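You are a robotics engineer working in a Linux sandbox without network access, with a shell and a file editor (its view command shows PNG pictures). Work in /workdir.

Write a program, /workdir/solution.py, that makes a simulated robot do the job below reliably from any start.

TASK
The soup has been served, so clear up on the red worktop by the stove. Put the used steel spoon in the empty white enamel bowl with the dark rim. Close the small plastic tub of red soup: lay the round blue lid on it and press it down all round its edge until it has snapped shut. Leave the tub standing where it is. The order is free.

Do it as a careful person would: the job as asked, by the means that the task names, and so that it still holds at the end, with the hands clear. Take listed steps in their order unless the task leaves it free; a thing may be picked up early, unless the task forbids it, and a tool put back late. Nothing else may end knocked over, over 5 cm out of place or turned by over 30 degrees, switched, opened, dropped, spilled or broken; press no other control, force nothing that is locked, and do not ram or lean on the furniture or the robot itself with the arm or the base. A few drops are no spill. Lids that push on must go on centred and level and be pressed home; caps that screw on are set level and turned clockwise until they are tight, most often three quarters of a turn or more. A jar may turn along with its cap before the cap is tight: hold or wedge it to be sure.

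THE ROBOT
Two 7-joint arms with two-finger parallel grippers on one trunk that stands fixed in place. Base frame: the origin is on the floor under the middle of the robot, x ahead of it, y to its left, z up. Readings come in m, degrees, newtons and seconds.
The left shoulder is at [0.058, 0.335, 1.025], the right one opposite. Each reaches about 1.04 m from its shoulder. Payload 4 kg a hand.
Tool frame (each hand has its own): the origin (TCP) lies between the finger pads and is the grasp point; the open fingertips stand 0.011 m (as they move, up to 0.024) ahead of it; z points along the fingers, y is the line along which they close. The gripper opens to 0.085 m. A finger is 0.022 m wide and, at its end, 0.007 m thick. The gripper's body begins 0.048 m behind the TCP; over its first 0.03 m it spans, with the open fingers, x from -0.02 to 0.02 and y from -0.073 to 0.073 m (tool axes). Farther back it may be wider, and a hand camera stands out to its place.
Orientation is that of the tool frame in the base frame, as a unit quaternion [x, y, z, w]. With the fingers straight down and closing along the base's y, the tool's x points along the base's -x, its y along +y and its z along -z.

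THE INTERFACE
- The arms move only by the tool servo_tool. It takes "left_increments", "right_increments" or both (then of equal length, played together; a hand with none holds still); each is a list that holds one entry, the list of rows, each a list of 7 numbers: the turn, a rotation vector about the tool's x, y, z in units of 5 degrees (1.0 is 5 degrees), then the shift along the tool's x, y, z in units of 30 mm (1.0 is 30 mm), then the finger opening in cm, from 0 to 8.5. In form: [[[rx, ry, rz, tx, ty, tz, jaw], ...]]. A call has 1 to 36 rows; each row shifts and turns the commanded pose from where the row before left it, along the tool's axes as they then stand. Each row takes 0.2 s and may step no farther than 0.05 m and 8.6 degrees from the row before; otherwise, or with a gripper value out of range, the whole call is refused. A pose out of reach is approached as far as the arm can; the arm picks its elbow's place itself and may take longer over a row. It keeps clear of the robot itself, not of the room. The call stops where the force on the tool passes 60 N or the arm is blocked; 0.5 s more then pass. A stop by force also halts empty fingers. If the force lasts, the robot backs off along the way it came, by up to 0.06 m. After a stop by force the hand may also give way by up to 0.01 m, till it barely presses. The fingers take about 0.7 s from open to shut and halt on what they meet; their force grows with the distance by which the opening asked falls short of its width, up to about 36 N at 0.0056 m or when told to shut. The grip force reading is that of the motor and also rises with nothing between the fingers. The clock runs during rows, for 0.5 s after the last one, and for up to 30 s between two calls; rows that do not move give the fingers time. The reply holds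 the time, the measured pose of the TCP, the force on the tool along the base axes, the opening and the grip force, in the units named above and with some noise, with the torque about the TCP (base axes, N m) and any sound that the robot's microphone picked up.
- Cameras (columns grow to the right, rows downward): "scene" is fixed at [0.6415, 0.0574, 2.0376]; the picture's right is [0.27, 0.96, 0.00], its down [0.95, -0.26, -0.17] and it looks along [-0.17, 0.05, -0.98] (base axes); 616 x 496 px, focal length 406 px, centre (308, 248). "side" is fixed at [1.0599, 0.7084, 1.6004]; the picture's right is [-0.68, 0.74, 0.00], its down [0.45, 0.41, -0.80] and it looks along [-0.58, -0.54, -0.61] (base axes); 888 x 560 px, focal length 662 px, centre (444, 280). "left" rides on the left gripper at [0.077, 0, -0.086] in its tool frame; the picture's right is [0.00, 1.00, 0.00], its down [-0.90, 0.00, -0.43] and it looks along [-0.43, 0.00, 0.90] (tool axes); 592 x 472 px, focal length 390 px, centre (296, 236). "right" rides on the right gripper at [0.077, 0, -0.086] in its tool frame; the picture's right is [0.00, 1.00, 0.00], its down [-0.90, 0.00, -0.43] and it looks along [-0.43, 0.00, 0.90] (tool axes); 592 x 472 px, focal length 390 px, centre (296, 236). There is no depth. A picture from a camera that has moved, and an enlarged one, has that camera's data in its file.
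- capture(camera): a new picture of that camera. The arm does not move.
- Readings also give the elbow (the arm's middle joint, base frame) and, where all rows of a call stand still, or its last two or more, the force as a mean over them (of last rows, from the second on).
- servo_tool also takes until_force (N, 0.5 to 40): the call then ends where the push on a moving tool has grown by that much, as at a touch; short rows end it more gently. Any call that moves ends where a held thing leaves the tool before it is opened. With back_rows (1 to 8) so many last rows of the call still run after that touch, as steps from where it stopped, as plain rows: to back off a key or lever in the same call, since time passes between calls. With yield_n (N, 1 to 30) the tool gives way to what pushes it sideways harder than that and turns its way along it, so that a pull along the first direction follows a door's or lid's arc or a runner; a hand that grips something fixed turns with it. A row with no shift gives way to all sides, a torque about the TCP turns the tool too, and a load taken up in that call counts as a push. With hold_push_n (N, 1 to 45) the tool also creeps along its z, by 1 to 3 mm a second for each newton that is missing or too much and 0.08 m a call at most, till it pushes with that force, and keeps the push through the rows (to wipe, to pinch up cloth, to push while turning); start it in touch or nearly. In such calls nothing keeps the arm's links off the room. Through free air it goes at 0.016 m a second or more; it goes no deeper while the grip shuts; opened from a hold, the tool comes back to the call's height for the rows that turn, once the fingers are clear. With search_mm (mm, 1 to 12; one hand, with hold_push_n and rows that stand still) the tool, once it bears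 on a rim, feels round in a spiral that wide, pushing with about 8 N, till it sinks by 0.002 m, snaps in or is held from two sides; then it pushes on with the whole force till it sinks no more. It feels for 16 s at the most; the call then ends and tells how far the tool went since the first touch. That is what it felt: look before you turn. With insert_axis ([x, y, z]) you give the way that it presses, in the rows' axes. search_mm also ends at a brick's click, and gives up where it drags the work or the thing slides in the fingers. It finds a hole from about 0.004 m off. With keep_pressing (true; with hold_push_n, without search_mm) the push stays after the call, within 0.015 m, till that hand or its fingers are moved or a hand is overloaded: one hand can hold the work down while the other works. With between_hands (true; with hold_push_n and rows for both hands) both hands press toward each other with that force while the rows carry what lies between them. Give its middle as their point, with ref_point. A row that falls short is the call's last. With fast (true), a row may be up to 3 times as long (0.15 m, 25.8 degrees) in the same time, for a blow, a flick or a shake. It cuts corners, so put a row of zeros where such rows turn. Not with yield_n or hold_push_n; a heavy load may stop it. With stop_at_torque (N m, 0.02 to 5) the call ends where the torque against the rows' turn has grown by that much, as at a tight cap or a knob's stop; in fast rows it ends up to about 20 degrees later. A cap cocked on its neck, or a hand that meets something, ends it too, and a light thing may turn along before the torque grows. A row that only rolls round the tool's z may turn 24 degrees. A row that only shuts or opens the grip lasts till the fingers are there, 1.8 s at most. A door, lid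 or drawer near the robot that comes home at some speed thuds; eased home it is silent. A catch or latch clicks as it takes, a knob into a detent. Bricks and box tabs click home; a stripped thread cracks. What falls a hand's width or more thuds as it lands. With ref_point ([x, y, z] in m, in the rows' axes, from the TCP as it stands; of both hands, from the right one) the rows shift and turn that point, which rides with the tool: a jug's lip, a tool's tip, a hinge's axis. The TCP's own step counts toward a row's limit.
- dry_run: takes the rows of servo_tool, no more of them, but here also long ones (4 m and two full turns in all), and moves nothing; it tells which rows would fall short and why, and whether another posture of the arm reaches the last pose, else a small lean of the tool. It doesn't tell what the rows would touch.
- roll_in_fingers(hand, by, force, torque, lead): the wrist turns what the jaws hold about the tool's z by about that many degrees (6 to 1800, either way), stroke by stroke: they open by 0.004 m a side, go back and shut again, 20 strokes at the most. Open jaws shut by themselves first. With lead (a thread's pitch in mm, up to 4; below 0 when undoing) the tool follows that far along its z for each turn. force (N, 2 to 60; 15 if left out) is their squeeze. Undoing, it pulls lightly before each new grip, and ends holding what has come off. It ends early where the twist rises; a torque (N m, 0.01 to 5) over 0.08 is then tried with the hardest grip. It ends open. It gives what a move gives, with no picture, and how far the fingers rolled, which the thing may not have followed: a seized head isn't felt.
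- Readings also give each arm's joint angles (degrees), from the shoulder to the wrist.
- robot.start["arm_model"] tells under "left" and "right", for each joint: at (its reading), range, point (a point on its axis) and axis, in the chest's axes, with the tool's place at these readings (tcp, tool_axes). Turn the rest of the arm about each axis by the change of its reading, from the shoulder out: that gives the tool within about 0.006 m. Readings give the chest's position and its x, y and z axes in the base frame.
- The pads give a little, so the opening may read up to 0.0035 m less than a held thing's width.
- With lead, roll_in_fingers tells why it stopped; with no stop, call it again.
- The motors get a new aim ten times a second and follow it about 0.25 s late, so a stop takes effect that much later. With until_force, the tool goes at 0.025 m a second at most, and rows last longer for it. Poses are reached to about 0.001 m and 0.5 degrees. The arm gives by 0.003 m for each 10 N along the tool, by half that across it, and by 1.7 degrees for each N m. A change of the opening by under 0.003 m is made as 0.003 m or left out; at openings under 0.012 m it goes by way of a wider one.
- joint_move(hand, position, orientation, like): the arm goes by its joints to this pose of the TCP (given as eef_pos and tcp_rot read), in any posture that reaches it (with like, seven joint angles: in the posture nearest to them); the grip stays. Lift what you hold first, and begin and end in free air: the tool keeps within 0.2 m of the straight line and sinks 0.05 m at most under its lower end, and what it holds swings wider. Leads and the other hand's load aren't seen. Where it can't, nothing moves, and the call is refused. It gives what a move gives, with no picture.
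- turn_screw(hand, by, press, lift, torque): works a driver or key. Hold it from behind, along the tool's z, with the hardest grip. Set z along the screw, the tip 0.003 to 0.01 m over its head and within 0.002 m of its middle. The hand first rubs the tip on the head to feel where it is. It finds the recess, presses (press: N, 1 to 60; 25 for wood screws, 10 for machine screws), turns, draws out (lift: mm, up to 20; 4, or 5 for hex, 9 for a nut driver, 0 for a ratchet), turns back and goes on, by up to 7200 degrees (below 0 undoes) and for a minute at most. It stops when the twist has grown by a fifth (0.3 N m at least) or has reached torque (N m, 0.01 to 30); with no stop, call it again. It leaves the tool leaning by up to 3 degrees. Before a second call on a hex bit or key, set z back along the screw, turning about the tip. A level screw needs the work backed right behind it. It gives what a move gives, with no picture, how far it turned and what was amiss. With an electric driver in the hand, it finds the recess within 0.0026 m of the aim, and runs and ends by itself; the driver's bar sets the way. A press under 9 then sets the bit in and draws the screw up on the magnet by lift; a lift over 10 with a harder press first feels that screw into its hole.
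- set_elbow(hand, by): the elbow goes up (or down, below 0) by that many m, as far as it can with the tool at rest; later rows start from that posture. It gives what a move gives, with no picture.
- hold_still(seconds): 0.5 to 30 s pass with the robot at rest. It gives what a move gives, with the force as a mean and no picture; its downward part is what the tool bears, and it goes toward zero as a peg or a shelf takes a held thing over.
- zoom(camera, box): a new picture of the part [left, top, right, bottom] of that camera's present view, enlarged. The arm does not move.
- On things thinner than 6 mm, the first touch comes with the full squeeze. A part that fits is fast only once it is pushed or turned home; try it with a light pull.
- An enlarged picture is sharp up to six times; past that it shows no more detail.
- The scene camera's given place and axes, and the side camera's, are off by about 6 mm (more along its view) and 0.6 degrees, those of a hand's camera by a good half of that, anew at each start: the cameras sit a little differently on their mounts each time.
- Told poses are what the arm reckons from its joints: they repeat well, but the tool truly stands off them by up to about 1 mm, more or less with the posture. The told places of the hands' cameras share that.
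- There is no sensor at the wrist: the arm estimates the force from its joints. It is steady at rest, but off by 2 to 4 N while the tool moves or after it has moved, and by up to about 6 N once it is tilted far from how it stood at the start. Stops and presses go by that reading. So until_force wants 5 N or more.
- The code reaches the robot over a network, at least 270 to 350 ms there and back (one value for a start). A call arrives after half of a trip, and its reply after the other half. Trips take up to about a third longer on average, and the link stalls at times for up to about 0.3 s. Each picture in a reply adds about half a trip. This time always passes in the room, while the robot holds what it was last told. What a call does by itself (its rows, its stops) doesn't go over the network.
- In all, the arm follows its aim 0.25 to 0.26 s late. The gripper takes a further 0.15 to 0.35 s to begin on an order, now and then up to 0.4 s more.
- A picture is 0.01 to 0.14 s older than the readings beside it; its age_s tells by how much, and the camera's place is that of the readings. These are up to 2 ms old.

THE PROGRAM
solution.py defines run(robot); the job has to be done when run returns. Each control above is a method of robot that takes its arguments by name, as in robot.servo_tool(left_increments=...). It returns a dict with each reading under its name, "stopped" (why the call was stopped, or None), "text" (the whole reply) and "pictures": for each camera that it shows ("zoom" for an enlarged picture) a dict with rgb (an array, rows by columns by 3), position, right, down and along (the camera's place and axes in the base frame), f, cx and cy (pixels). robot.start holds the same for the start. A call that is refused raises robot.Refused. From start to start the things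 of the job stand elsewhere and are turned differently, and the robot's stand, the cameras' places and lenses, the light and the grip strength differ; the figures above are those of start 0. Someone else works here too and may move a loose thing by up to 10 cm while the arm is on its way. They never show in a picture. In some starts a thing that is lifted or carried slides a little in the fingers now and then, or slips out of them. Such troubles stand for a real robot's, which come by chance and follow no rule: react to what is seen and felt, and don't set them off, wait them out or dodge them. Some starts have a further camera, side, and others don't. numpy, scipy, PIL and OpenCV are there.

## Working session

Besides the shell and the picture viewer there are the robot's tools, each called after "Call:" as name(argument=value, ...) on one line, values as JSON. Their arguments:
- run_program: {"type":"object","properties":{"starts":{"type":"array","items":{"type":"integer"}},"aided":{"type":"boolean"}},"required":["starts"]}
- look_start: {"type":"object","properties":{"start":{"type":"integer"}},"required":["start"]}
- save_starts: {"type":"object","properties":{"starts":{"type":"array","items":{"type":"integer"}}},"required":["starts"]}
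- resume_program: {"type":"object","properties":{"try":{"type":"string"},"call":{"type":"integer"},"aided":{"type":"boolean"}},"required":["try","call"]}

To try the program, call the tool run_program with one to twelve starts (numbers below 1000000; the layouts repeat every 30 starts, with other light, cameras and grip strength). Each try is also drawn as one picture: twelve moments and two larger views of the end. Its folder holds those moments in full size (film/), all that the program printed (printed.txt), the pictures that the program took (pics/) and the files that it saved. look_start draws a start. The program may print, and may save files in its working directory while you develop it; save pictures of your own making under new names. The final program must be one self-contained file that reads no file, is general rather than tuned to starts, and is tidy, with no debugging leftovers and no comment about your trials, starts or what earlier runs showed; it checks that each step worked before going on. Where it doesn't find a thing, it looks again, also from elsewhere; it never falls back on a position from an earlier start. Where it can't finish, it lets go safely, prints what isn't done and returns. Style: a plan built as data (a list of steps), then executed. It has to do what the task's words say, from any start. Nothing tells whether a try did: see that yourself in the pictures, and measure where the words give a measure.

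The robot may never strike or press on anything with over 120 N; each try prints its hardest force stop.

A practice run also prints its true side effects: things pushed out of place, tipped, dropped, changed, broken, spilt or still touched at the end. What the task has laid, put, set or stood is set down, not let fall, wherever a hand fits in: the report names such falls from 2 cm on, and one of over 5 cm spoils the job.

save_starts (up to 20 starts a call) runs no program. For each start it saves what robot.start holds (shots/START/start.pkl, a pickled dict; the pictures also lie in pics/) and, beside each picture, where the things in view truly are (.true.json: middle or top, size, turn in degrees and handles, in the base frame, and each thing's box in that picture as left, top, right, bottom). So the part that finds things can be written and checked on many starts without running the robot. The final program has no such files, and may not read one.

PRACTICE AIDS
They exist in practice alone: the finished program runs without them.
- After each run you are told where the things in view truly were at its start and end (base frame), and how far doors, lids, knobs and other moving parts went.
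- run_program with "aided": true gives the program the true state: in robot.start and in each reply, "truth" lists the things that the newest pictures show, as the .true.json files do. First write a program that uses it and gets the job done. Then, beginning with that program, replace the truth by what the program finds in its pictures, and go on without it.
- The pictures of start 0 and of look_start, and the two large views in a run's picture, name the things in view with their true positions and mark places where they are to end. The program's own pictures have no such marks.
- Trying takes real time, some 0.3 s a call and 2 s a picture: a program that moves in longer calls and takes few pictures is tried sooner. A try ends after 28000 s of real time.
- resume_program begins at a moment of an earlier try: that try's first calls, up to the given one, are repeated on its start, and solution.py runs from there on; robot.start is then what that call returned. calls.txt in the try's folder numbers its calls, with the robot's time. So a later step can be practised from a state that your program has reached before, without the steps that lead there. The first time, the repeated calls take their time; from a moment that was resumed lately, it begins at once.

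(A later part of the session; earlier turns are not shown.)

```bash
cd /workdir; ls; cat build.sh; wc -l parts/*.py; ls runs | tail -20
```

```text
__pycache__
build.sh
dev.py
ex.py
kin.py
lib0.py
log.txt
mont.py
par.sh
parts
parts_v1
pics
runs
shots
show.sh
solution.py
start0
t_b.py
t_cal.py
t_cal2.py
t_col.py
t_face.py
t_find.py
t_grasps.py
t_hand.py
t_hand2.py
t_hand3.py
t_pics.py
t_plan.py
t_plan2.py
t_sim.py
t_sim_hooks.py
t_sw.py
t_u.py
t_why.py
tab.py
tmp
x1.py
x2.py
x3.py
x4.py
x5.py
x6.py
x7.py
x8.py
x9.py
xdev.py
xres.py
xspoon.py
#!/bin/bash
# build.sh extra.py ... : concatenates the parts and the extras
cd /workdir; cat parts/*.py "$@" > solution.py; python3 -m py_compile solution.py
   90 parts/a_base.py
  115 parts/b_view.py
  234 parts/c_find.py
  145 parts/d_arm.py
   43 parts/e_spoonplan.py
  162 parts/f_motion.py
  117 parts/g_job.py
  197 parts/h_spoon.py
  240 parts/i_lid.py
   68 parts/j_plan.py
 1411 total
049_start141
049_start142
049_start143
049_start144
050_start145
050_start146
050_start147
050_start148
050_start149
050_start150
050_start151
050_start152
050_start153
050_start154
050_start157
050_start159
051_start129
051_start137
051_start148
051_start151
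```

```bash
cd /workdir; cat parts/a_base.py parts/b_view.py parts/c_find.py
```

```text
"""Clear up after the soup: put the spoon in the enamel bowl and snap the lid onto the tub.

The fixed camera gives a first idea of where things are, and the hand cameras, calibrated on their own finger
pads, give the exact places. Every move is first simulated with a model of the arm and the furniture. The lid
is too wide for the jaws, so it is slid part way over the worktop's free edge and taken by its faces.
"""
import contextlib
import copy
from dataclasses import dataclass

import cv2
import numpy as np
from scipy.spatial.transform import Rotation

UP = np.array([0.0, 0.0, 1.0])

# Sizes (m). A round thing's shape is its radius at the top, its radius at the foot and its height.
TOP_Z, TOP_THICK, TOP_WIDTH, TOP_DEPTH = 0.91, 0.04, 0.41, 0.66
LID_R, LID_H = 0.058, 0.010
TUB_R, TUB_Z = 0.055, TOP_Z + 0.070
BOWL_R, BOWL_Z = 0.076, TOP_Z + 0.084
LID, TUB, BOWL = (LID_R, LID_R, LID_H), (TUB_R, 0.046, TUB_Z - TOP_Z), (BOWL_R, BOWL_R, 0.0)
OPEN = 0.085


class Trouble(Exception):
    """A step did not work; the executor decides whether to try again."""


# ---------------------------------------------------------------- geometry

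def unit(v):
    v = np.asarray(v, float)
    return v / (np.linalg.norm(v, axis=-1, keepdims=True) + 1e-15)


def heading(degrees):
    a = np.radians(degrees)
    return np.stack([np.cos(a), np.sin(a), np.zeros_like(a)], -1)


def bearing(v):
    return np.degrees(np.arctan2(v[..., 1], v[..., 0]))


def wrap(degrees):
    return (degrees + 180) % 360 - 180


def at_height(points, z):
    return np.asarray(points, float)[..., :2] @ np.eye(2, 3) + np.asarray(z)[..., None] * UP


def apart(a, b):
    """Distance as seen from above."""
    return np.linalg.norm(a[..., :2] - b[..., :2], axis=-1)


def grid(*values):
    """All combinations of the values, one to a row."""
    return np.stack(np.meshgrid(*values, indexing='ij'), -1).reshape(-1, len(values))


def turn(axis, degrees):
    return Rotation.from_rotvec(np.radians(degrees)[..., None] * np.eye(3)['xyz'.index(axis)]).as_matrix()


def turned(axes, v):
    return (axes @ np.asarray(v, float)[..., None])[..., 0]


def tool_axes(azimuth, tilt, roll):
    """Fingers `tilt` degrees from straight down, toward `azimuth`. Roll 180 has the camera on top, 90 on the left."""
    return turn('z', azimuth) @ turn('y', 180 - tilt) @ turn('z', roll)


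def between(a, b, pace, swing):
    """Evenly spaced poses after pose a up to pose b. A pose is a position and axes, or arrays of them."""
    rotation = Rotation.from_matrix(np.swapaxes(a[1], -1, -2) @ b[1]).as_rotvec()
    count = max(np.linalg.norm(b[0] - a[0], axis=-1).max() / pace, np.degrees(np.linalg.norm(rotation, axis=-1)).max() / swing)
    shares = np.linspace(0, 1, int(count - 1e-6) + 2)[1:]
    return [(a[0] + t * (b[0] - a[0]), a[1] @ Rotation.from_rotvec(t * rotation).as_matrix()) for t in shares]


def shifted(pose, by):
    return pose[0] + by, pose[1]


def pick(poses, which):
    return [(position[which], axes[which]) for position, axes in poses]


# ---------------------------------------------------------------- pictures

class View:
    """A picture with its camera, and the colour measures that tell the things apart."""

    def __init__(self, picture):
        red, green, blue = cv2.split(np.asarray(picture['rgb'], np.float32))
        total = red + green + blue + 20
        self.pale = np.minimum(np.minimum(red, green), blue)
        self.blue = blue - red
        self.warm = (red - green) / total
        self.crimson = (red - 2 * green + blue - 2 * np.abs(green - blue)) / total
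        self.clear = np.pad(np.ones(np.subtract(red.shape, 4), np.uint8), 2)
        self.place = np.array(picture['position'], float)
        self.axes = Rotation.from_matrix(np.array([picture[k] for k in ('right', 'down', 'along')]).T).as_matrix()
        self.f = picture['f']
        self.centre = np.array([picture['cx'], picture['cy']], float)

    def remounted(self, mount):
        """The same picture with the camera shifted (m) and turned (rad) in its own axes."""
        other = copy.copy(self)
        other.place = self.place + self.axes @ mount[:3]
        other.axes = self.axes @ Rotation.from_rotvec(mount[3:]).as_matrix()
        return other

    def pixels(self, points):
        local = (points - self.place) @ self.axes
        return self.centre + self.f * local[..., :2] / np.maximum(local[..., 2:], 1e-3)

    def hide(self, corners):
        """Leave out of account what lies behind the convex body with these corners."""
        cv2.fillConvexPoly(self.clear, cv2.convexHull(self.pixels(corners).round().astype(np.int32)), 0)

    def shows(self, pixels):
        return sample(self.clear, pixels) > 0

    def scale(self, point):
        """Pixels to the metre at this point."""
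        return self.f / max((point - self.place) @ self.axes[:, 2], 0.02)


def sample(image, pixels):
    """The image at these pixels (rows by columns by 2); zero outside."""
    where = np.clip(pixels - 0.5, -9, 9999).astype(np.float32)
    return cv2.remap(image, where[..., 0], where[..., 1], cv2.INTER_LINEAR)


def contrast(view, image, points, outward, most):
    """For each row of edge points, how much higher `image` is just inside than just outside (at most 1)."""
    scores = []
    for rows in np.array_split(points, len(points) // 2000 + 1):
        inside, outside = view.pixels(rows - outward), view.pixels(rows + outward)
        step = np.clip((sample(image, inside) - sample(image, outside)) / most, -0.5, 1)
        scores.append((step * view.shows(inside) * view.shows(outside)).mean(1))
    return np.concatenate(scores)


def in_picture(view, points, along, outward):
    """Edge points with the edge's direction and a direction off the thing, as pixels and normals to the edge."""
    pixels = view.pixels(points)
    along, outward = (view.pixels(points + 1e-4 * way) - pixels for way in (along, outward))
    across = unit(along[:, ::-1] * [1, -1])
    return pixels, across * np.sign((across * outward).sum(1, keepdims=True))


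def fit_edges(view, image, outline, guess, spread, reaches, least_step):
    """Fit a shape to the edges at which `image` falls from inside to outside.

    outline(values) gives the shape's edge in the picture, and `spread` how far each value may be off the
    guess. Returns the values and the share of the edge in view that the picture bears out.
    """
    guess, spread = np.asarray(guess, float), np.asarray(spread, float)
    values = guess
    for reach in reaches:
        points, outward = outline(values)
        pace = max(0.5, reach / 16)
        offsets = np.arange(-reach - 2 * pace, reach + 2.5 * pace, pace)
        rays = points[:, None] + offsets[:, None] * outward[:, None]
        profile = sample(cv2.GaussianBlur(image, (0, 0), max(0.6, pace)), rays)
        fall = profile[:, :-4] - profile[:, 4:]
        peak = np.clip((fall * (1 - 0.5 * (offsets[2:-2] / reach) ** 2)).argmax(1), 1, fall.shape[1] - 2)
        before, top, after = (fall[np.arange(len(fall)), peak + k] for k in (-1, 0, 1))
        vertex = np.clip(0.5 * (before - after) / np.minimum(before - 2 * top + after, -1e-9), -1, 1)
        exists = outward.any(1)
        in_view = exists & view.shows(rays).all(1)
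        good = in_view & (top > least_step)
        if good.sum() < 8:
            return values, 0.0
        miss = (offsets[peak + 2] + vertex * pace)[good]
        slope = np.stack([((outline(values + 1e-4 * step)[0] - points) * outward).sum(1)[good] * 1e4
                          for step in np.diag(spread)], 1)
        change = np.zeros(len(values))
        for width in np.geomspace(reach, max(0.4, reach / 5), 10):
            weighted = slope.T / (width ** 2 + (miss - slope @ change) ** 2)
            change = np.linalg.solve(weighted @ slope + np.eye(len(values)), weighted @ miss - (values - guess) / spread)
        values = values + change * spread
    return values, (np.abs(miss - slope @ change) < 0.4 * reach).sum() / max(in_view.sum(), 0.7 * exists.sum())


def calibrate(view, pose, gap):
    """The mounting error of a hand camera, from the light strips on the sides of its open finger pads."""
    x, inner, outer, near, far = 0.011, gap / 2 + 0.0015, gap / 2 + 0.0067, -0.0265, 0.0078
    long, short = np.linspace(near + 0.002, far - 0.002, 12), np.linspace(inner + 0.001, outer - 0.001, 6)
    edges = [([x, side * y, z], [0, side * out, 0]) for side in (-1, 1)
             for y, out in ((inner, -1), (outer, 1)) for z in long]
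    edges += [([x, side * y, z], [0, 0, out]) for side in (-1, 1) for z, out in ((near, -1), (far, 1)) for y in short]
    points, outward = (turned(pose[1], part) for part in zip(*edges))
    points, along = points + pose[0], np.cross(pose[1][:, 0], outward)
    shifts = grid(*[np.linspace(-0.009, 0.009, 19)] * 2, np.linspace(-0.014, 0.014, 15))
    scores = contrast(view, np.log(view.pale + 20), points - turned(view.axes, shifts)[:, None], 0.0012 * outward, 0.6)
    mount, support = fit_edges(view, view.pale, lambda m: in_picture(view.remounted(m), points, along, outward),
                               [*shifts[scores.argmax()], 0, 0, 0], [0.01] * 3 + [0.003] * 3, (6, 3, 2.5), 10)
    return mount if support > 0.8 else None


# ---------------------------------------------------------------- finding things

@dataclass
class Worktop:
    """Its front corner on the free side; `u` runs from there to the wall and `v` to the stove."""
    corner: np.ndarray
    azimuth: float

    @property
    def u(self):
        return heading(self.azimuth)

    @property
    def v(self):
        return heading(self.azimuth + 90)

    def local(self, points):
        return (points - at_height(self.corner, 0)) @ turn('z', self.azimuth)

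    def point(self, u, v, z):
        return at_height(self.corner + np.multiply.outer(u, self.u) + np.multiply.outer(v, self.v), z)

    def places(self, z, pace):
        return self.point(*grid(np.arange(-0.02, TOP_DEPTH - 0.1, pace), np.arange(-0.02, TOP_WIDTH + 0.03, pace)).T, z)


@dataclass
class Spoon:
    centre: np.ndarray
    azimuth: float  # toward its head

    def point(self, along):
        return self.centre + np.asarray(along)[..., None] * heading(self.azimuth)


def worktop_edges(view, corner, azimuth, count):
    """The front and free edges as the camera sees them: the slab's lower edge where its side shows."""
    u, v = heading(azimuth), heading(azimuth + 90)
    along, outward = np.repeat([v, u], count, 0), np.repeat([-u, -v], count, 0)
    points = corner[..., None, :] + np.tile(np.linspace(0.01, 0.39, count), 2)[:, None] * along
    return points - TOP_THICK * UP * (((view.place - points) * outward).sum(-1, keepdims=True) > 0), along, outward


def fit_worktop(view, near, reach):
    reaches = np.maximum(4, np.array([reach, reach / 2, 0.003]) * view.scale(near.point(0.1, 0.1, TOP_Z)))
    values, support = fit_edges(view, view.crimson, lambda w: in_picture(view, *worktop_edges(view, at_height(w, TOP_Z), w[2], 60)),
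                                [*near.corner[:2], near.azimuth], [reach, reach, 50 * reach], reaches, 0.05)
    return Worktop(at_height(values, TOP_Z), values[2]), support


def find_worktop(view):
    corners = grid(np.arange(0.2, 0.8, 0.01), np.arange(-0.35, 0.3, 0.01), [TOP_Z])
    smooth, found = cv2.GaussianBlur(view.crimson, (0, 0), 1.5), []
    for azimuth in range(-70, -19, 5):
        points, _, outward = worktop_edges(view, corners, azimuth, 16)
        scores = contrast(view, smooth, points, 0.012 * outward, 0.2)
        found.append((scores.max(), scores.argmax(), azimuth))
    _, best, azimuth = max(found)
    top, support = fit_worktop(view, Worktop(corners[best], azimuth), 0.025)
    return top if support > 0.5 else None


def round_outline(view, shape, centre, normal=UP):
    """The outline, from any side, of a round thing with the middle of its top at `centre`."""
    radius, foot_radius, height = shape
    first = unit(np.cross([0, 1, 0], normal))
    plane = np.array([first, np.cross(normal, first)])
    eye = view.place - centre
    over, flare = eye @ normal, (radius - foot_radius) / max(height, 1e-6)
    grazing = np.degrees(np.arccos(np.clip((radius + flare * over) / np.linalg.norm(plane @ eye), -1, 1)))
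    angles = np.arange(0, 360, 4.0)
    ring = heading(angles + bearing(plane @ eye))[:, :2] @ plane
    facing = np.abs(wrap(angles)) < grazing
    flanks = np.repeat(heading(bearing(plane @ eye) + np.array([-grazing, grazing]))[:, :2] @ plane, 12, 0)
    down = (foot_radius - radius) * flanks - height * normal
    points = np.r_[radius * ring, foot_radius * ring - height * normal,
                   radius * flanks + np.tile(np.linspace(0.2, 0.8, 12), 2)[:, None] * down]
    along = np.r_[np.tile(np.cross(normal, ring), (2, 1)), unit(down)]
    long_flanks = height * np.linalg.norm(plane @ unit(eye)) * view.scale(centre) > 12 and 0 < grazing
    exists = np.r_[facing != (over > 0), facing != (over < -height), [long_flanks] * 24]
    return in_picture(view, centre + points, along, (points + height / 2 * normal) * exists[:, None])


def fit_round(view, image, shape, guess, step, reach=0.006):
    """Where an upright round thing near `guess` is, from the edges at which `image` falls outward."""
    values, support = fit_edges(
        view, image, lambda v: round_outline(view, np.add(shape, [v[3], v[3], 0]), v[:3]), [*guess, 0],
        [0.01, 0.01, 0.0005, 0.0005], np.maximum(3, np.array([reach, 0.003, 0.002]) * view.scale(guess)), step / 3)
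    return at_height(values, guess[2]), support


def round_scores(view, image, shape, places, step):
    """How well the picture shows the outline of an upright round thing at each of these places."""
    radius, foot_radius, height = shape
    ring = heading(np.arange(32) * 360 / 32)
    points = places[:, None] + radius * ring
    facing = ((view.place - points) * (height * ring - (radius - foot_radius) * UP)).sum(-1, keepdims=True) > 0
    points = points + facing * ((foot_radius - radius) * ring - height * UP)
    return contrast(view, cv2.GaussianBlur(image, (0, 0), 0.7), points, 0.003 * ring, step)


def find_round(view, image, shape, places, step, accept):
    """The middle of the top of the round thing with this shape whose inside passes `accept`, seen from above."""
    scores = round_scores(view, image, shape, places, step)
    disc = np.linspace(0.15, 0.85, 8)[:, None, None] * shape[0] * heading(np.arange(0, 360, 12))
    for _ in range(4):
        guess = places[scores.argmax()]
        centre, support = fit_round(view, image, shape, guess, step)
        inside = view.pixels(centre + disc)
        seen = view.shows(inside)
        if support > 0.55 and seen.any() and accept(lambda measure: sample(measure, inside)[seen]):
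            return centre
        scores[apart(places, guess) < 0.03] = -1
    return None


def find_tub(view, top):
    return find_round(view, view.pale, TUB, top.places(TUB_Z, 0.004), 50, lambda inside: (inside(view.warm) > 0.2).mean() > 0.12)


def find_tub_under(view, lid):
    """The tub from its foot and flanks, for a lid that lies on it."""
    ring = 1.02 * LID_R * heading(np.arange(0, 360, 15))
    rest = copy.copy(view)
    rest.clear = view.clear.copy()
    rest.hide(lid + np.r_[ring + 0.003 * UP, ring - LID_H * UP])
    places = at_height(lid, TUB_Z) + grid(*[np.arange(-0.04, 0.041, 0.002)] * 2, [0])
    tub, support = fit_round(rest, view.pale, TUB, places[round_scores(rest, view.pale, TUB, places, 50).argmax()], 50, 0.004)
    return tub if support > 0.25 else None


def find_bowl(view, top):
    return find_round(view, np.log(view.pale + 15), BOWL, top.places(BOWL_Z, 0.003), 0.7,
                      lambda inside: ((np.abs(inside(view.warm)) < 0.1) & (inside(view.pale) > 25)).mean() > 0.6)


def fit_tilted_lid(view, guess, normal=UP, reach=0.012):
    """The middle of the lid's top and its upward direction, for a lid that need not lie level."""
    values, support = fit_edges(
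        view, view.blue, lambda v: round_outline(view, LID, v[:3], unit([v[3], v[4], 1])), [*guess, *normal[:2]],
        [0.01, 0.01, 0.005, 0.1, 0.1], np.maximum(3, np.array([reach, reach / 2, 0.003, 0.0015]) * view.scale(guess)), 8)
    return values[:3], unit([values[3], values[4], 1]), support


def find_lid(view, top):
    """The lid and its upward direction, lying level on the worktop or else at any height and tilt."""
    lid = find_round(view, view.blue, LID, top.places(TOP_Z + LID_H, 0.004), 60, lambda inside: (inside(view.blue) > 15).mean() > 0.5)
    guesses = [] if lid is None else [lid]
    places = top.places(TUB_Z + LID_H / 2, 0.004)
    disc = places[:, None] + np.concatenate([r * LID_R * heading(np.arange(0, 360, 30)) for r in (0.4, 0.9)])
    blueness = np.clip(sample(view.blue, view.pixels(disc)), 0, 30).mean(1)
    if blueness.max() > 15:
        guesses.append(places[blueness > 0.95 * blueness.max()].mean(0))
    fits = [fit_tilted_lid(view, guess) for guess in guesses]
    centre, normal, support = max(fits, key=lambda fit: fit[2], default=(None, None, 0))
    if support < 0.6:
        return None, None
    return (lid, UP) if lid is not None and centre[2] < lid[2] + 0.015 else (centre, normal)


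def shows_lid(view, lid):
    """Whether what the picture shows of this place is blue inside the lid's edge and not outside it."""
    rings = view.pixels(lid + np.multiply.outer((0.5, 0.85, 1.25), LID_R * heading(np.arange(0, 360, 5))))
    agrees = (sample(view.blue, rings) > 5) == np.array([[True], [True], [False]])
    return (view.shows(rings) & ~agrees).sum() <= 0.15 * view.shows(rings).sum()


def handle_width(along):
    return np.interp(along, (-0.078, 0.032), (0.018, 0.006))


# One side of the spoon: along it from its middle, out from its axis, and up from what it lies on.
SPOON_SIDE = np.array([(s, handle_width(s) / 2, 0.002) for s in np.linspace(-0.078, 0.028, 16)]
                      + [(0.061 - 0.0295 * np.cos(a), 0.019 * np.sin(a), 0.008) for a in np.radians(range(30, 170, 15))])


def spoon_outline(view, values):
    side = np.r_[[(-0.09, 0.0035, 0.002), (-0.085, 0.007, 0.002)], SPOON_SIDE]
    edge = turned(turn('z', values[2]), np.r_[side, side[::-1] * [1, -1, 1]])
    along = unit(np.roll(edge, -1, 0) - np.roll(edge, 1, 0))
    return in_picture(view, at_height(values, TOP_Z) + edge, along, np.cross(UP, along))


def fit_spoon(view, near, reach=0.008):
    values, support = fit_edges(view, -view.warm, lambda s: spoon_outline(view, s), [*near.centre[:2], near.azimuth],
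                                [0.005, 0.005, 4], np.maximum(3, np.array([reach, 0.004, 0.002]) * view.scale(near.centre)), 0.05)
    return Spoon(at_height(values, TOP_Z), values[2]), support


def find_spoon(view, top):
    """The spoon lying on the worktop: a grey shape with red on both sides all along."""
    pace, border = 0.0015, 0.13
    u, v = np.meshgrid(np.arange(-border, TOP_DEPTH, pace), np.arange(-border, TOP_WIDTH + border, pace))
    pixels = view.pixels(top.point(u, v, TOP_Z + 0.003))
    red = np.where(view.shows(pixels), sample(cv2.GaussianBlur(view.warm, (0, 0), 0.6), pixels), np.float32(0.1))
    surround = cv2.blur(red, (21, 21))
    trough = (red == cv2.erode(red, np.ones((1, 3), np.uint8))) | (red == cv2.erode(red, np.ones((3, 1), np.uint8)))
    on_top = (np.minimum(u, v) > -0.02) & (u < TOP_DEPTH - 0.11) & (v < TOP_WIDTH + 0.02)
    rows, columns = np.nonzero(trough & on_top & (surround > 0.13) & (red < surround - 0.06))
    if not len(rows):
        return None

    def redness(azimuth, share, beyond):
        shape = turned(turn('z', azimuth), SPOON_SIDE * [1, share, 1] + [0, beyond, 0])
        steps = np.round(shape / pace).astype(int)
        return red[rows[:, None] + steps[:, 1], columns[:, None] + steps[:, 0]]

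    found = []
    for azimuth in range(0, 360, 4):
        inside = sum(redness(azimuth, share, 0) for share in (-0.5, 0, 0.5)) / 3
        beside = np.minimum(redness(azimuth, 1, 0.006), redness(azimuth, -1, -0.006))
        scores = np.clip((beside - inside) / 0.2, -0.3, 1).mean(1)
        found.append((scores.max(), rows[scores.argmax()], columns[scores.argmax()], azimuth))
    score, row, column, azimuth = max(found)
    spoon, support = fit_spoon(view, Spoon(top.point(u[row, column], v[row, column], TOP_Z), azimuth + top.azimuth))
    return spoon if score > 0.5 and support > 0.4 else None


def find_handle(view, bowl):
    """The end of the handle of a spoon that leans in the bowl: a strip unlike both its sides, running out over the rim."""
    crossing, skew, slope = grid(np.arange(0, 360, 2), np.arange(-30, 31, 6), (35, 42)).T
    beyond = np.linspace(-0.06, 0.036, 25)
    way = turned(turn('z', crossing + skew) @ turn('y', -slope), [1, 0, 0])
    middle = (bowl + 0.002 * UP + BOWL_R * heading(crossing))[:, None] + beyond[:, None] * way[:, None]
    aside = (handle_width(-0.047 - beyond) / 2 + 0.003)[:, None] * heading(crossing + skew + 90)[:, None]
    image = cv2.GaussianBlur(np.log(view.pale + 15), (0, 0), 0.6)
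    pixels = [view.pixels(middle + side * aside) for side in (-1, 0, 1)]
    left, strip, right = (sample(image, p) for p in pixels)
    unlike = np.maximum(strip - np.maximum(left, right), np.minimum(left, right) - strip)
    unlike = np.clip(unlike / 0.2, -0.5, 1) * view.shows(pixels[0]) * view.shows(pixels[2])
    scores = unlike.mean(1)
    return middle[scores.argmax(), -1] if scores.max() > 0.55 else None
```

```bash
cd /workdir; cat parts/d_arm.py parts/e_spoonplan.py parts/f_motion.py
```

```text
# ---------------------------------------------------------------- the arms and the room

def tip_reach(gap):
    """How far the fingertips stand ahead of the TCP at this opening."""
    return np.sqrt(0.0571 ** 2 - (gap / 2 - 0.005) ** 2) - 0.0328


def hand_balls(gap):
    """Balls (x, y, z, radius) in the tool frame that fill out the hand, with some room to spare."""
    half, tip = gap / 2, tip_reach(gap)
    finger = [(x, half + 0.0035, tip - back, 0.004) for x in (-0.007, 0.007) for back in (0.004, 0.017, 0.03)]
    finger += [(0, half + 0.008, tip - 0.014, 0.007), (0, half + 0.010, tip - 0.03, 0.009),
               (0, half + 0.014, tip - 0.049, 0.015), (0, 0.044 + 0.15 * gap, -0.067, 0.018), (0.055, 0.03, -0.153, 0.032)]
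    body = [(0, 0, z, 0.045) for z in (-0.095, -0.13, -0.17, -0.21, -0.25)]
    body += [(0, 0, -0.065, 0.028), (-0.034, 0, -0.103, 0.028), (0.045, 0, -0.105, 0.028), (0.078, 0, -0.105, 0.031)]
    return np.r_[finger, np.multiply(finger, [1, -1, 1, 1]), body]


def carried(balls, pose):
    """Balls given in the tool frame, in the base frame."""
    centres = pose[0][..., None, :] + balls[..., :3] @ np.swapaxes(pose[1], -1, -2)
    return np.concatenate([centres, np.broadcast_to(balls[..., 3:], (*centres.shape[:-1], 1))], -1)


class Room:
    """What an arm has to keep clear of: the furniture round the worktop, upright round things and the bowl."""

    # From and to, in the worktop's u, v and height.
    FURNITURE = np.array([
        [(0.0, 0.0, 0.0), (TOP_DEPTH, TOP_WIDTH, TOP_Z)],
        [(-0.06, 0.03, 0.0), (0.0, TOP_WIDTH, 0.86)],  # drawer handles
        [(-0.04, TOP_WIDTH, 0.0), (0.7, 1.3, 0.95)],  # stove
        [(-0.12, TOP_WIDTH, 0.0), (0.0, 1.3, 0.9)],  # its knobs and door handle
        [(0.25, -0.02, 1.33), (0.7, 0.46, 2.3)],  # wall cupboard
        [(0.12, 0.43, 1.44), (0.7, 1.3, 2.3)],  # hood
        [(0.62, -1.5, 0.0), (0.8, 1.3, 2.3)],  # wall
    ])

    def __init__(self, top, posts=(), bowl=None, back=0.4):
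        """Posts are a top's middle and a shape. From u = `back` on stand the things that are no part of the job."""
        self.top, self.posts, self.bowl = top, posts, bowl
        self.boxes = [*self.FURNITURE, [(back, 0.015, TOP_Z), (0.7, TOP_WIDTH, 1.05)]]

    def is_clear(self, balls):
        points = balls[..., :3]
        if self.top is None:
            return (points[..., 2] - balls[..., 3] > 1.05).all(-1)
        local = self.top.local(points)
        free = [np.linalg.norm(local - np.clip(local, low, high), axis=-1) for low, high in self.boxes]
        for centre, (radius, foot_radius, height) in self.posts:
            over = points[..., 2] - centre[2]
            beside = apart(points, centre) - np.interp(over, (-height, 0), (foot_radius, radius))
            free.append(np.hypot(np.maximum(beside, 0), np.maximum(over, 0)))
        if self.bowl is not None:
            free.append(np.hypot(apart(points, self.bowl) - BOWL_R - 0.001, np.maximum(points[..., 2] - BOWL_Z, 0)) - 0.005)
        return (np.min(free, 0) > balls[..., 3]).all(-1)


class Chain:
    """The joints of one arm, for many postures at once (degrees, one posture to a row)."""

    def __init__(self, model, chest, chest_axes):
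        self.rest, self.range = np.array(model['at']), np.array(model['range'])
        self.points = chest + np.array(model['point']) @ chest_axes
        self.axes = unit(model['axis']) @ chest_axes
        self.tcp = chest + np.array(model['tcp']) @ chest_axes
        self.tool = Rotation.from_matrix((np.array(model['tool_axes']) @ chest_axes).T).as_matrix()
        self.shoulder = self.points[1]

    def forward(self, postures):
        """The tool's pose, and each joint's place and axis."""
        total, place, points, axes = np.eye(3)[None], self.points[:1], [], []
        for axis, angle, link in zip(self.axes, np.radians(postures - self.rest).T, np.diff([*self.points, self.tcp], axis=0)):
            cross, angle = np.cross(np.eye(3), axis), angle[:, None, None]
            total = total @ (np.eye(3) + np.sin(angle) * cross + (1 - np.cos(angle)) * cross @ cross)
            points.append(np.broadcast_to(place, (len(postures), 3)))
            axes.append(total @ axis)
            place = place + total @ link
        return (place, total @ self.tool), np.stack(points, 1), np.stack(axes, 1)

    def solve(self, postures, pose, rounds):
        """Bring the tool to the pose with the least motion of the joints, as the robot does; and whether it got there."""
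        for _ in range(rounds):
            (tcp, tool), points, axes = self.forward(postures)
            miss = np.c_[pose[0] - tcp, 0.3 * Rotation.from_matrix(pose[1] @ tool.transpose(0, 2, 1)).as_rotvec()]
            effect = np.concatenate([np.cross(axes, tcp[:, None] - points), 0.3 * axes], 2)
            step = np.degrees(turned(effect, np.linalg.solve(effect.transpose(0, 2, 1) @ effect + 1e-4 * np.eye(6), miss[..., None])[..., 0]))
            postures = postures + step * np.minimum(1, 25 / (np.abs(step).max(1, keepdims=True) + 1e-9))
        return postures, np.linalg.norm(miss, axis=1) < 0.002

    def allows(self, postures):
        spare = np.array([5, 5, 5, 3, 5, 3, 6])
        return ((postures > self.range[:, 0] + spare) & (postures < self.range[:, 1] - spare)).all(1) & (postures[:, 3] > 14)

    def postures_for(self, pose):
        """For each pose six postures (three places of the elbow, the wrist bent either way): which pose, and the posture."""
        which, elbow = grid(np.arange(len(pose[0])), [0, -40, 40]).T
        facing = -bearing(self.wrist(pose) - self.shoulder)[which]
        seeds = np.outer(facing, [1, 0, 0, 0, 0, 0, 0]) + np.outer(elbow, [-0.9, 0, 1, 0, 0, 0, 0]) + [0, 35, 0, 80, 0, 45, 0]
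        postures, reached = self.solve(seeds, (pose[0][which], pose[1][which]), 25)
        postures = wrap(np.r_[postures, postures * [1, 1, 1, 1, 1, -1, 1] + [0, 0, 0, 0, 180, 0, 180]])
        good = np.tile(reached, 2) & self.allows(postures)
        return np.tile(which, 2)[good], postures[good]

    @staticmethod
    def wrist(pose):
        return pose[0] - 0.3095 * pose[1][..., 2]

    def stretch(self, pose):
        return np.linalg.norm(self.wrist(pose) - self.shoulder, axis=-1)

    def drawn_in(self, pose, stretch):
        """The pose, moved level toward the shoulder as far as needed to have the wrist within this distance."""
        arm = self.wrist(pose) - self.shoulder
        excess = apart(arm, 0 * arm) - np.sqrt(np.maximum(stretch ** 2 - arm[..., 2] ** 2, 0.01))
        return shifted(pose, -np.maximum(excess, 0)[..., None] * unit(at_height(arm, 0)))

    def balls(self, postures, gap):
        pose, points, _ = self.forward(postures)
        limbs = [points[:, a] + share * (points[:, b] - points[:, a]) for a, b in ((1, 3), (3, 5)) for share in (0.5, 0.75, 1)]
        limbs = np.concatenate([np.stack(limbs, 1), np.full((len(postures), len(limbs), 1), 0.075)], 2)
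        return np.concatenate([carried(hand_balls(gap), pose), limbs], 1)

    def can_swing(self, first, last, room, gap):
        """Whether even motion of the joints between these postures keeps clear of the room and the hand near its line."""
        share = np.linspace(0, 1, 25)[1:, None, None]
        path = (first + share * (last - first)).reshape(-1, 7)
        balls = self.balls(path, gap).reshape(len(share), len(first), -1, 4)
        balls[..., 3] += 0.025 * np.sqrt(np.sin(np.pi * share).clip(0))
        a, b, tcp = (self.forward(postures)[0][0].reshape(-1, len(first), 3) for postures in (first, last, path))
        near = np.linalg.norm(tcp - a - share * (b - a), axis=-1) < 0.19
        return (room.is_clear(balls) & near & (tcp[..., 2] > np.minimum(a, b)[..., 2] - 0.045)).all(0)

    def follow(self, postures, stops, room, gap):
        """Simulate straight moves from the first stop through the others; tells for which postures they go well."""
        postures, good = postures.copy(), np.ones(len(postures), bool)
        for a, b in zip(stops, stops[1:]):
            for position, axes in between(a, b, 0.025, 8) if good.any() else ():
                live = np.nonzero(good)[0]
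                if len(live):
                    postures[live], reached = self.solve(postures[live], (position[live], axes[live]), 3)
                    good[live] = reached & self.allows(postures[live]) & room.is_clear(self.balls(postures[live], gap))
        return good


# ---------------------------------------------------------------- poses of the hand

ENTRY_Z = 1.16


def entry_above(chain, top, pose):
    """A pose high over and short of this one, clear of the wall cupboard, to which the arm can swing safely."""
    pose = chain.drawn_in((at_height(pose[0], ENTRY_Z), pose[1]), 0.66)
    foremost = np.maximum(top.local(chain.wrist(pose)), top.local(pose[0]))[..., :1]
    upright = pose[1][..., 2, 2:] < -0.3
    return shifted(pose, -np.maximum(foremost - 0.1, 0) * upright * top.u)


def approach_stops(chain, top, pose):
    """The stops by which the hand comes down to just over a pose."""
    hover = chain.drawn_in(shifted(pose, 0.1 * UP), 0.71)
    return [entry_above(chain, top, pose), hover, shifted(pose, 0.025 * UP), shifted(pose, 0.006 * UP)]


def leaving_stops(chain, top, pose):
    """The stops by which the hand backs off along its fingers and rises into free air."""
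    position, axes = back = shifted(pose, -0.03 * pose[1][..., 2])
    return [back, chain.drawn_in((at_height(position, np.maximum(position[..., 2], 1.06)), axes), 0.71), entry_above(chain, top, back)]


def fingertip_pose(point, axes, gap=0.0):
    """The pose with these axes at which the fingertips' lowest corner rests on the point."""
    corner = np.multiply.outer(-0.007 * np.clip(20 * axes[..., 2, 0], -1, 1), [1, 0, 0]) + [0, 0, tip_reach(gap) - 0.004]
    return point + 0.004 * UP - turned(axes, corner), axes


def edge_on(tip, azimuth, tilt=90, roll=90):
    """The pose of a hand on its side, with the middle between its shut fingertips at `tip`."""
    axes = tool_axes(azimuth, tilt, roll)
    return tip - tip_reach(0) * axes[..., 2], axes


def pinch_stops(pinch):
    """From where the hand looks at a thing that overhangs the worktop, down beside the worktop, and in over the thing."""
    ahead = pinch[1][..., 2]
    return [shifted(pinch, 0.085 * UP - 0.05 * ahead), shifted(pinch, -0.035 * ahead), pinch]


# ---------------------------------------------------------------- moving and looking

class Arm:
    """One arm of the robot: its readings, the pose it was last told to hold, and its moves."""

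    def __init__(self, robot, side):
        self.robot, self.side, self.reply = robot, side, robot.start
        self.chain = Chain(robot.start['arm_model'][side], np.array(robot.start['chest position']), np.array(robot.start['chest axes']))
        self.rest = np.array([0.3, 0.48 if side == 'left' else -0.48, 1.2]), tool_axes(0, 20, 180)
        self.aim, self.jaw, self.resting = self.pose, OPEN, False
        self.trail = []  # the poses through which a held thing has come
        self.heard = ''
        self.mount = calibrate(View(robot.start['pictures'][side]), self.pose, self.gap)

    @property
    def pose(self):
        return np.array(self.reply[self.side + '_eef_pos']), Rotation.from_quat(self.reply[self.side + '_tcp_rot']).as_matrix()

    @property
    def posture(self):
        return np.array(self.reply[self.side + '_joint angles'])

    @property
    def gap(self):
        return self.reply[self.side + '_finger_gap']

    @property
    def holds(self):
        return self.jaw == 0 and self.gap > 0.0012

    def play(self, poses, **options):
        """One row for each pose. Tells why the robot stopped short, if it did."""
        self.resting = False
        for first in range(0, len(poses), 36):
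            rows = []
            for position, axes in poses[first:first + 36]:
                rotation = Rotation.from_matrix(self.aim[1].T @ axes).as_rotvec()
                rows.append([*(np.degrees(rotation) / 5).tolist(), *((position - self.aim[0]) @ self.aim[1] / 0.03).tolist(), float(100 * self.jaw)])
                self.aim = position, axes
            try:
                self.reply = self.robot.servo_tool(**{self.side + '_increments': [rows]}, **options)
            except self.robot.Refused as refusal:
                self.aim = self.pose
                raise Trouble(f'the {self.side} hand may not move so: {refusal}') from None
            self.heard += ''.join(line for line in self.reply['text'].splitlines() if line.startswith('heard'))
            if self.reply['stopped']:
                self.aim = self.pose
                return self.reply['stopped']
        return None

    def move(self, *stops, pace=0.03, swing=7):
        """Go straight from stop to stop, by at most `pace` (m) and `swing` (degrees) a row."""
        if self.holds:
            self.trail.append(self.aim)
        stopped = self.play([pose for a, b in zip((self.aim, *stops), stops) for pose in between(a, b, pace, swing)])
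        if stopped:
            raise Trouble(f'the {self.side} hand stopped: {stopped}')
        if np.linalg.norm(self.pose[0] - self.aim[0]) > 0.015:
            self.aim = self.pose
            raise Trouble(f'the {self.side} hand fell short')

    def settle(self, pose, pace=0.01):
        """Move to the pose, and make up for what the arm misses it by."""
        self.move(pose, pace=pace)
        self.move(shifted(pose, pose[0] - self.pose[0]))

    def feel(self, pose, force, pace=0.002):
        """Go slowly toward the pose until the hand meets this force; tells whether it did."""
        start = self.aim[0]
        stopped = self.play(between(self.aim, pose, pace, 3), until_force=force)
        if stopped and 'as much as was asked' not in stopped:
            raise Trouble(f'the {self.side} hand stopped: {stopped}')
        if stopped:
            way = unit(pose[0] - start)
            self.aim = start + way * ((self.pose[0] - start) @ way), pose[1]
        return bool(stopped)

    def set_jaws(self, opening):
        if opening != self.jaw:
            self.jaw, self.trail = opening, []
            self.play([self.aim])

    def withdraw(self, top):
        if self.aim[0][2] < ENTRY_Z - 0.03:
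            back, *higher = leaving_stops(self.chain, top, self.aim)
            self.move(back, pace=0.008)
            self.move(*higher)

    def swing(self, pose, posture, room):
        """Go by the joints to a pose in free air, by way of the rest pose if there is no other clear way."""
        if self.try_swing(pose, posture, room):
            return
        self.park(room)
        if not self.try_swing(pose, posture, room):
            raise Trouble(f'the {self.side} arm finds no clear way')

    def try_swing(self, pose, posture, room):
        """Go there directly, or else by the shortest clear detour; tells whether it could."""
        start = self.posture
        if self.chain.can_swing(start[None], posture[None], room, self.jaw) and self.joint_move(pose, posture):
            return True
        vias = (start + posture) / 2 + np.random.default_rng(0).normal(size=(300, 7)) * np.linspace(0, 35, 300)[:, None]
        vias = vias[self.chain.allows(vias) & self.chain.can_swing(start + 0 * vias, vias, room, self.jaw)]
        for via in vias[self.chain.can_swing(vias, posture + 0 * vias, room, self.jaw)][:5] if len(vias) else ():
            if self.joint_move(pick([self.chain.forward(via[None])[0]], 0)[0], via):
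                return self.joint_move(pose, posture)
        return False

    def joint_move(self, pose, posture):
        try:
            self.reply = self.robot.joint_move(hand=self.side, position=pose[0].tolist(), like=posture.tolist(),
                                               orientation=Rotation.from_matrix(pose[1]).as_quat().tolist())
        except self.robot.Refused:
            return False
        self.aim, self.resting = pose, False
        if self.reply['stopped']:
            self.aim = self.pose
            raise Trouble(f'the {self.side} arm stopped: {self.reply["stopped"]}')
        return True

    def park(self, room):
        if not self.resting:
            postures = self.chain.postures_for(pick([self.rest], None)[0])[1]
            nearest = np.argsort(np.abs(postures - self.posture).sum(1) + 3 * np.abs(postures[:, 2]))
            self.resting = any(self.try_swing(self.rest, posture, room) for posture in postures[nearest])
        if not self.resting:
            raise Trouble(f'the {self.side} arm cannot get out of the way')

    def look(self):
        """A picture from the hand's camera, corrected for its mounting, with the fingers blanked out."""
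        view = View(self.robot.capture(camera=self.side)['pictures'][self.side])
        if self.mount is None and self.gap > OPEN - 0.001:
            self.mount = calibrate(view, self.pose, self.gap)
        if self.mount is not None:
            view = view.remounted(self.mount)
        half, tip = self.gap / 2, tip_reach(self.gap)
        pad = grid((-0.012, 0.012), (half - 0.0005, half + 0.0075), (tip, tip - 0.038))
        back = grid((-0.008, 0.008), (half + 0.006, half + 0.0145), (tip - 0.006, tip - 0.04))
        knuckle = np.r_[grid((-0.015, 0.015), (half + 0.001, half + 0.025), [tip - 0.037]), grid((-0.02, 0.02), (0.008, 0.08), [-0.06])]
        for part in (pad, back, knuckle):
            for side in (-1, 1):
                view.hide(self.pose[0] + turned(self.pose[1], part * [1, side, 1]))
        return view

    def passable(self, room, stops, gap):
        """Of several ways (arrays of stops), those that the arm can follow: their numbers and first postures."""
        which, postures = self.chain.postures_for(stops[0]) if len(stops[0][0]) else (np.zeros(0, int), np.zeros((0, 7)))
        good = self.chain.follow(postures, pick(stops, which), room, gap)
        return which[good], postures[good]

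    def plan(self, room, stops, gap, costs):
        """Of several ways, the cheapest that the arm can follow: its number and first posture."""
        order = np.argsort(costs)[:np.isfinite(costs).sum()]
        order = order[np.all([self.chain.stretch(stop) < 0.722 for stop in pick(stops, order)], 0)]
        for batch in np.array_split(order, len(order) // 60 + 1):
            which, postures = self.passable(room, pick(stops, batch), gap)
            if len(which):
                best = (costs[batch[which]] + np.abs(postures[:, 2]) / 150 + np.abs(postures - self.posture).sum(1) / 1000).argmin()
                return batch[which[best]], postures[best]
        raise Trouble(f'the {self.side} arm cannot reach there')
```

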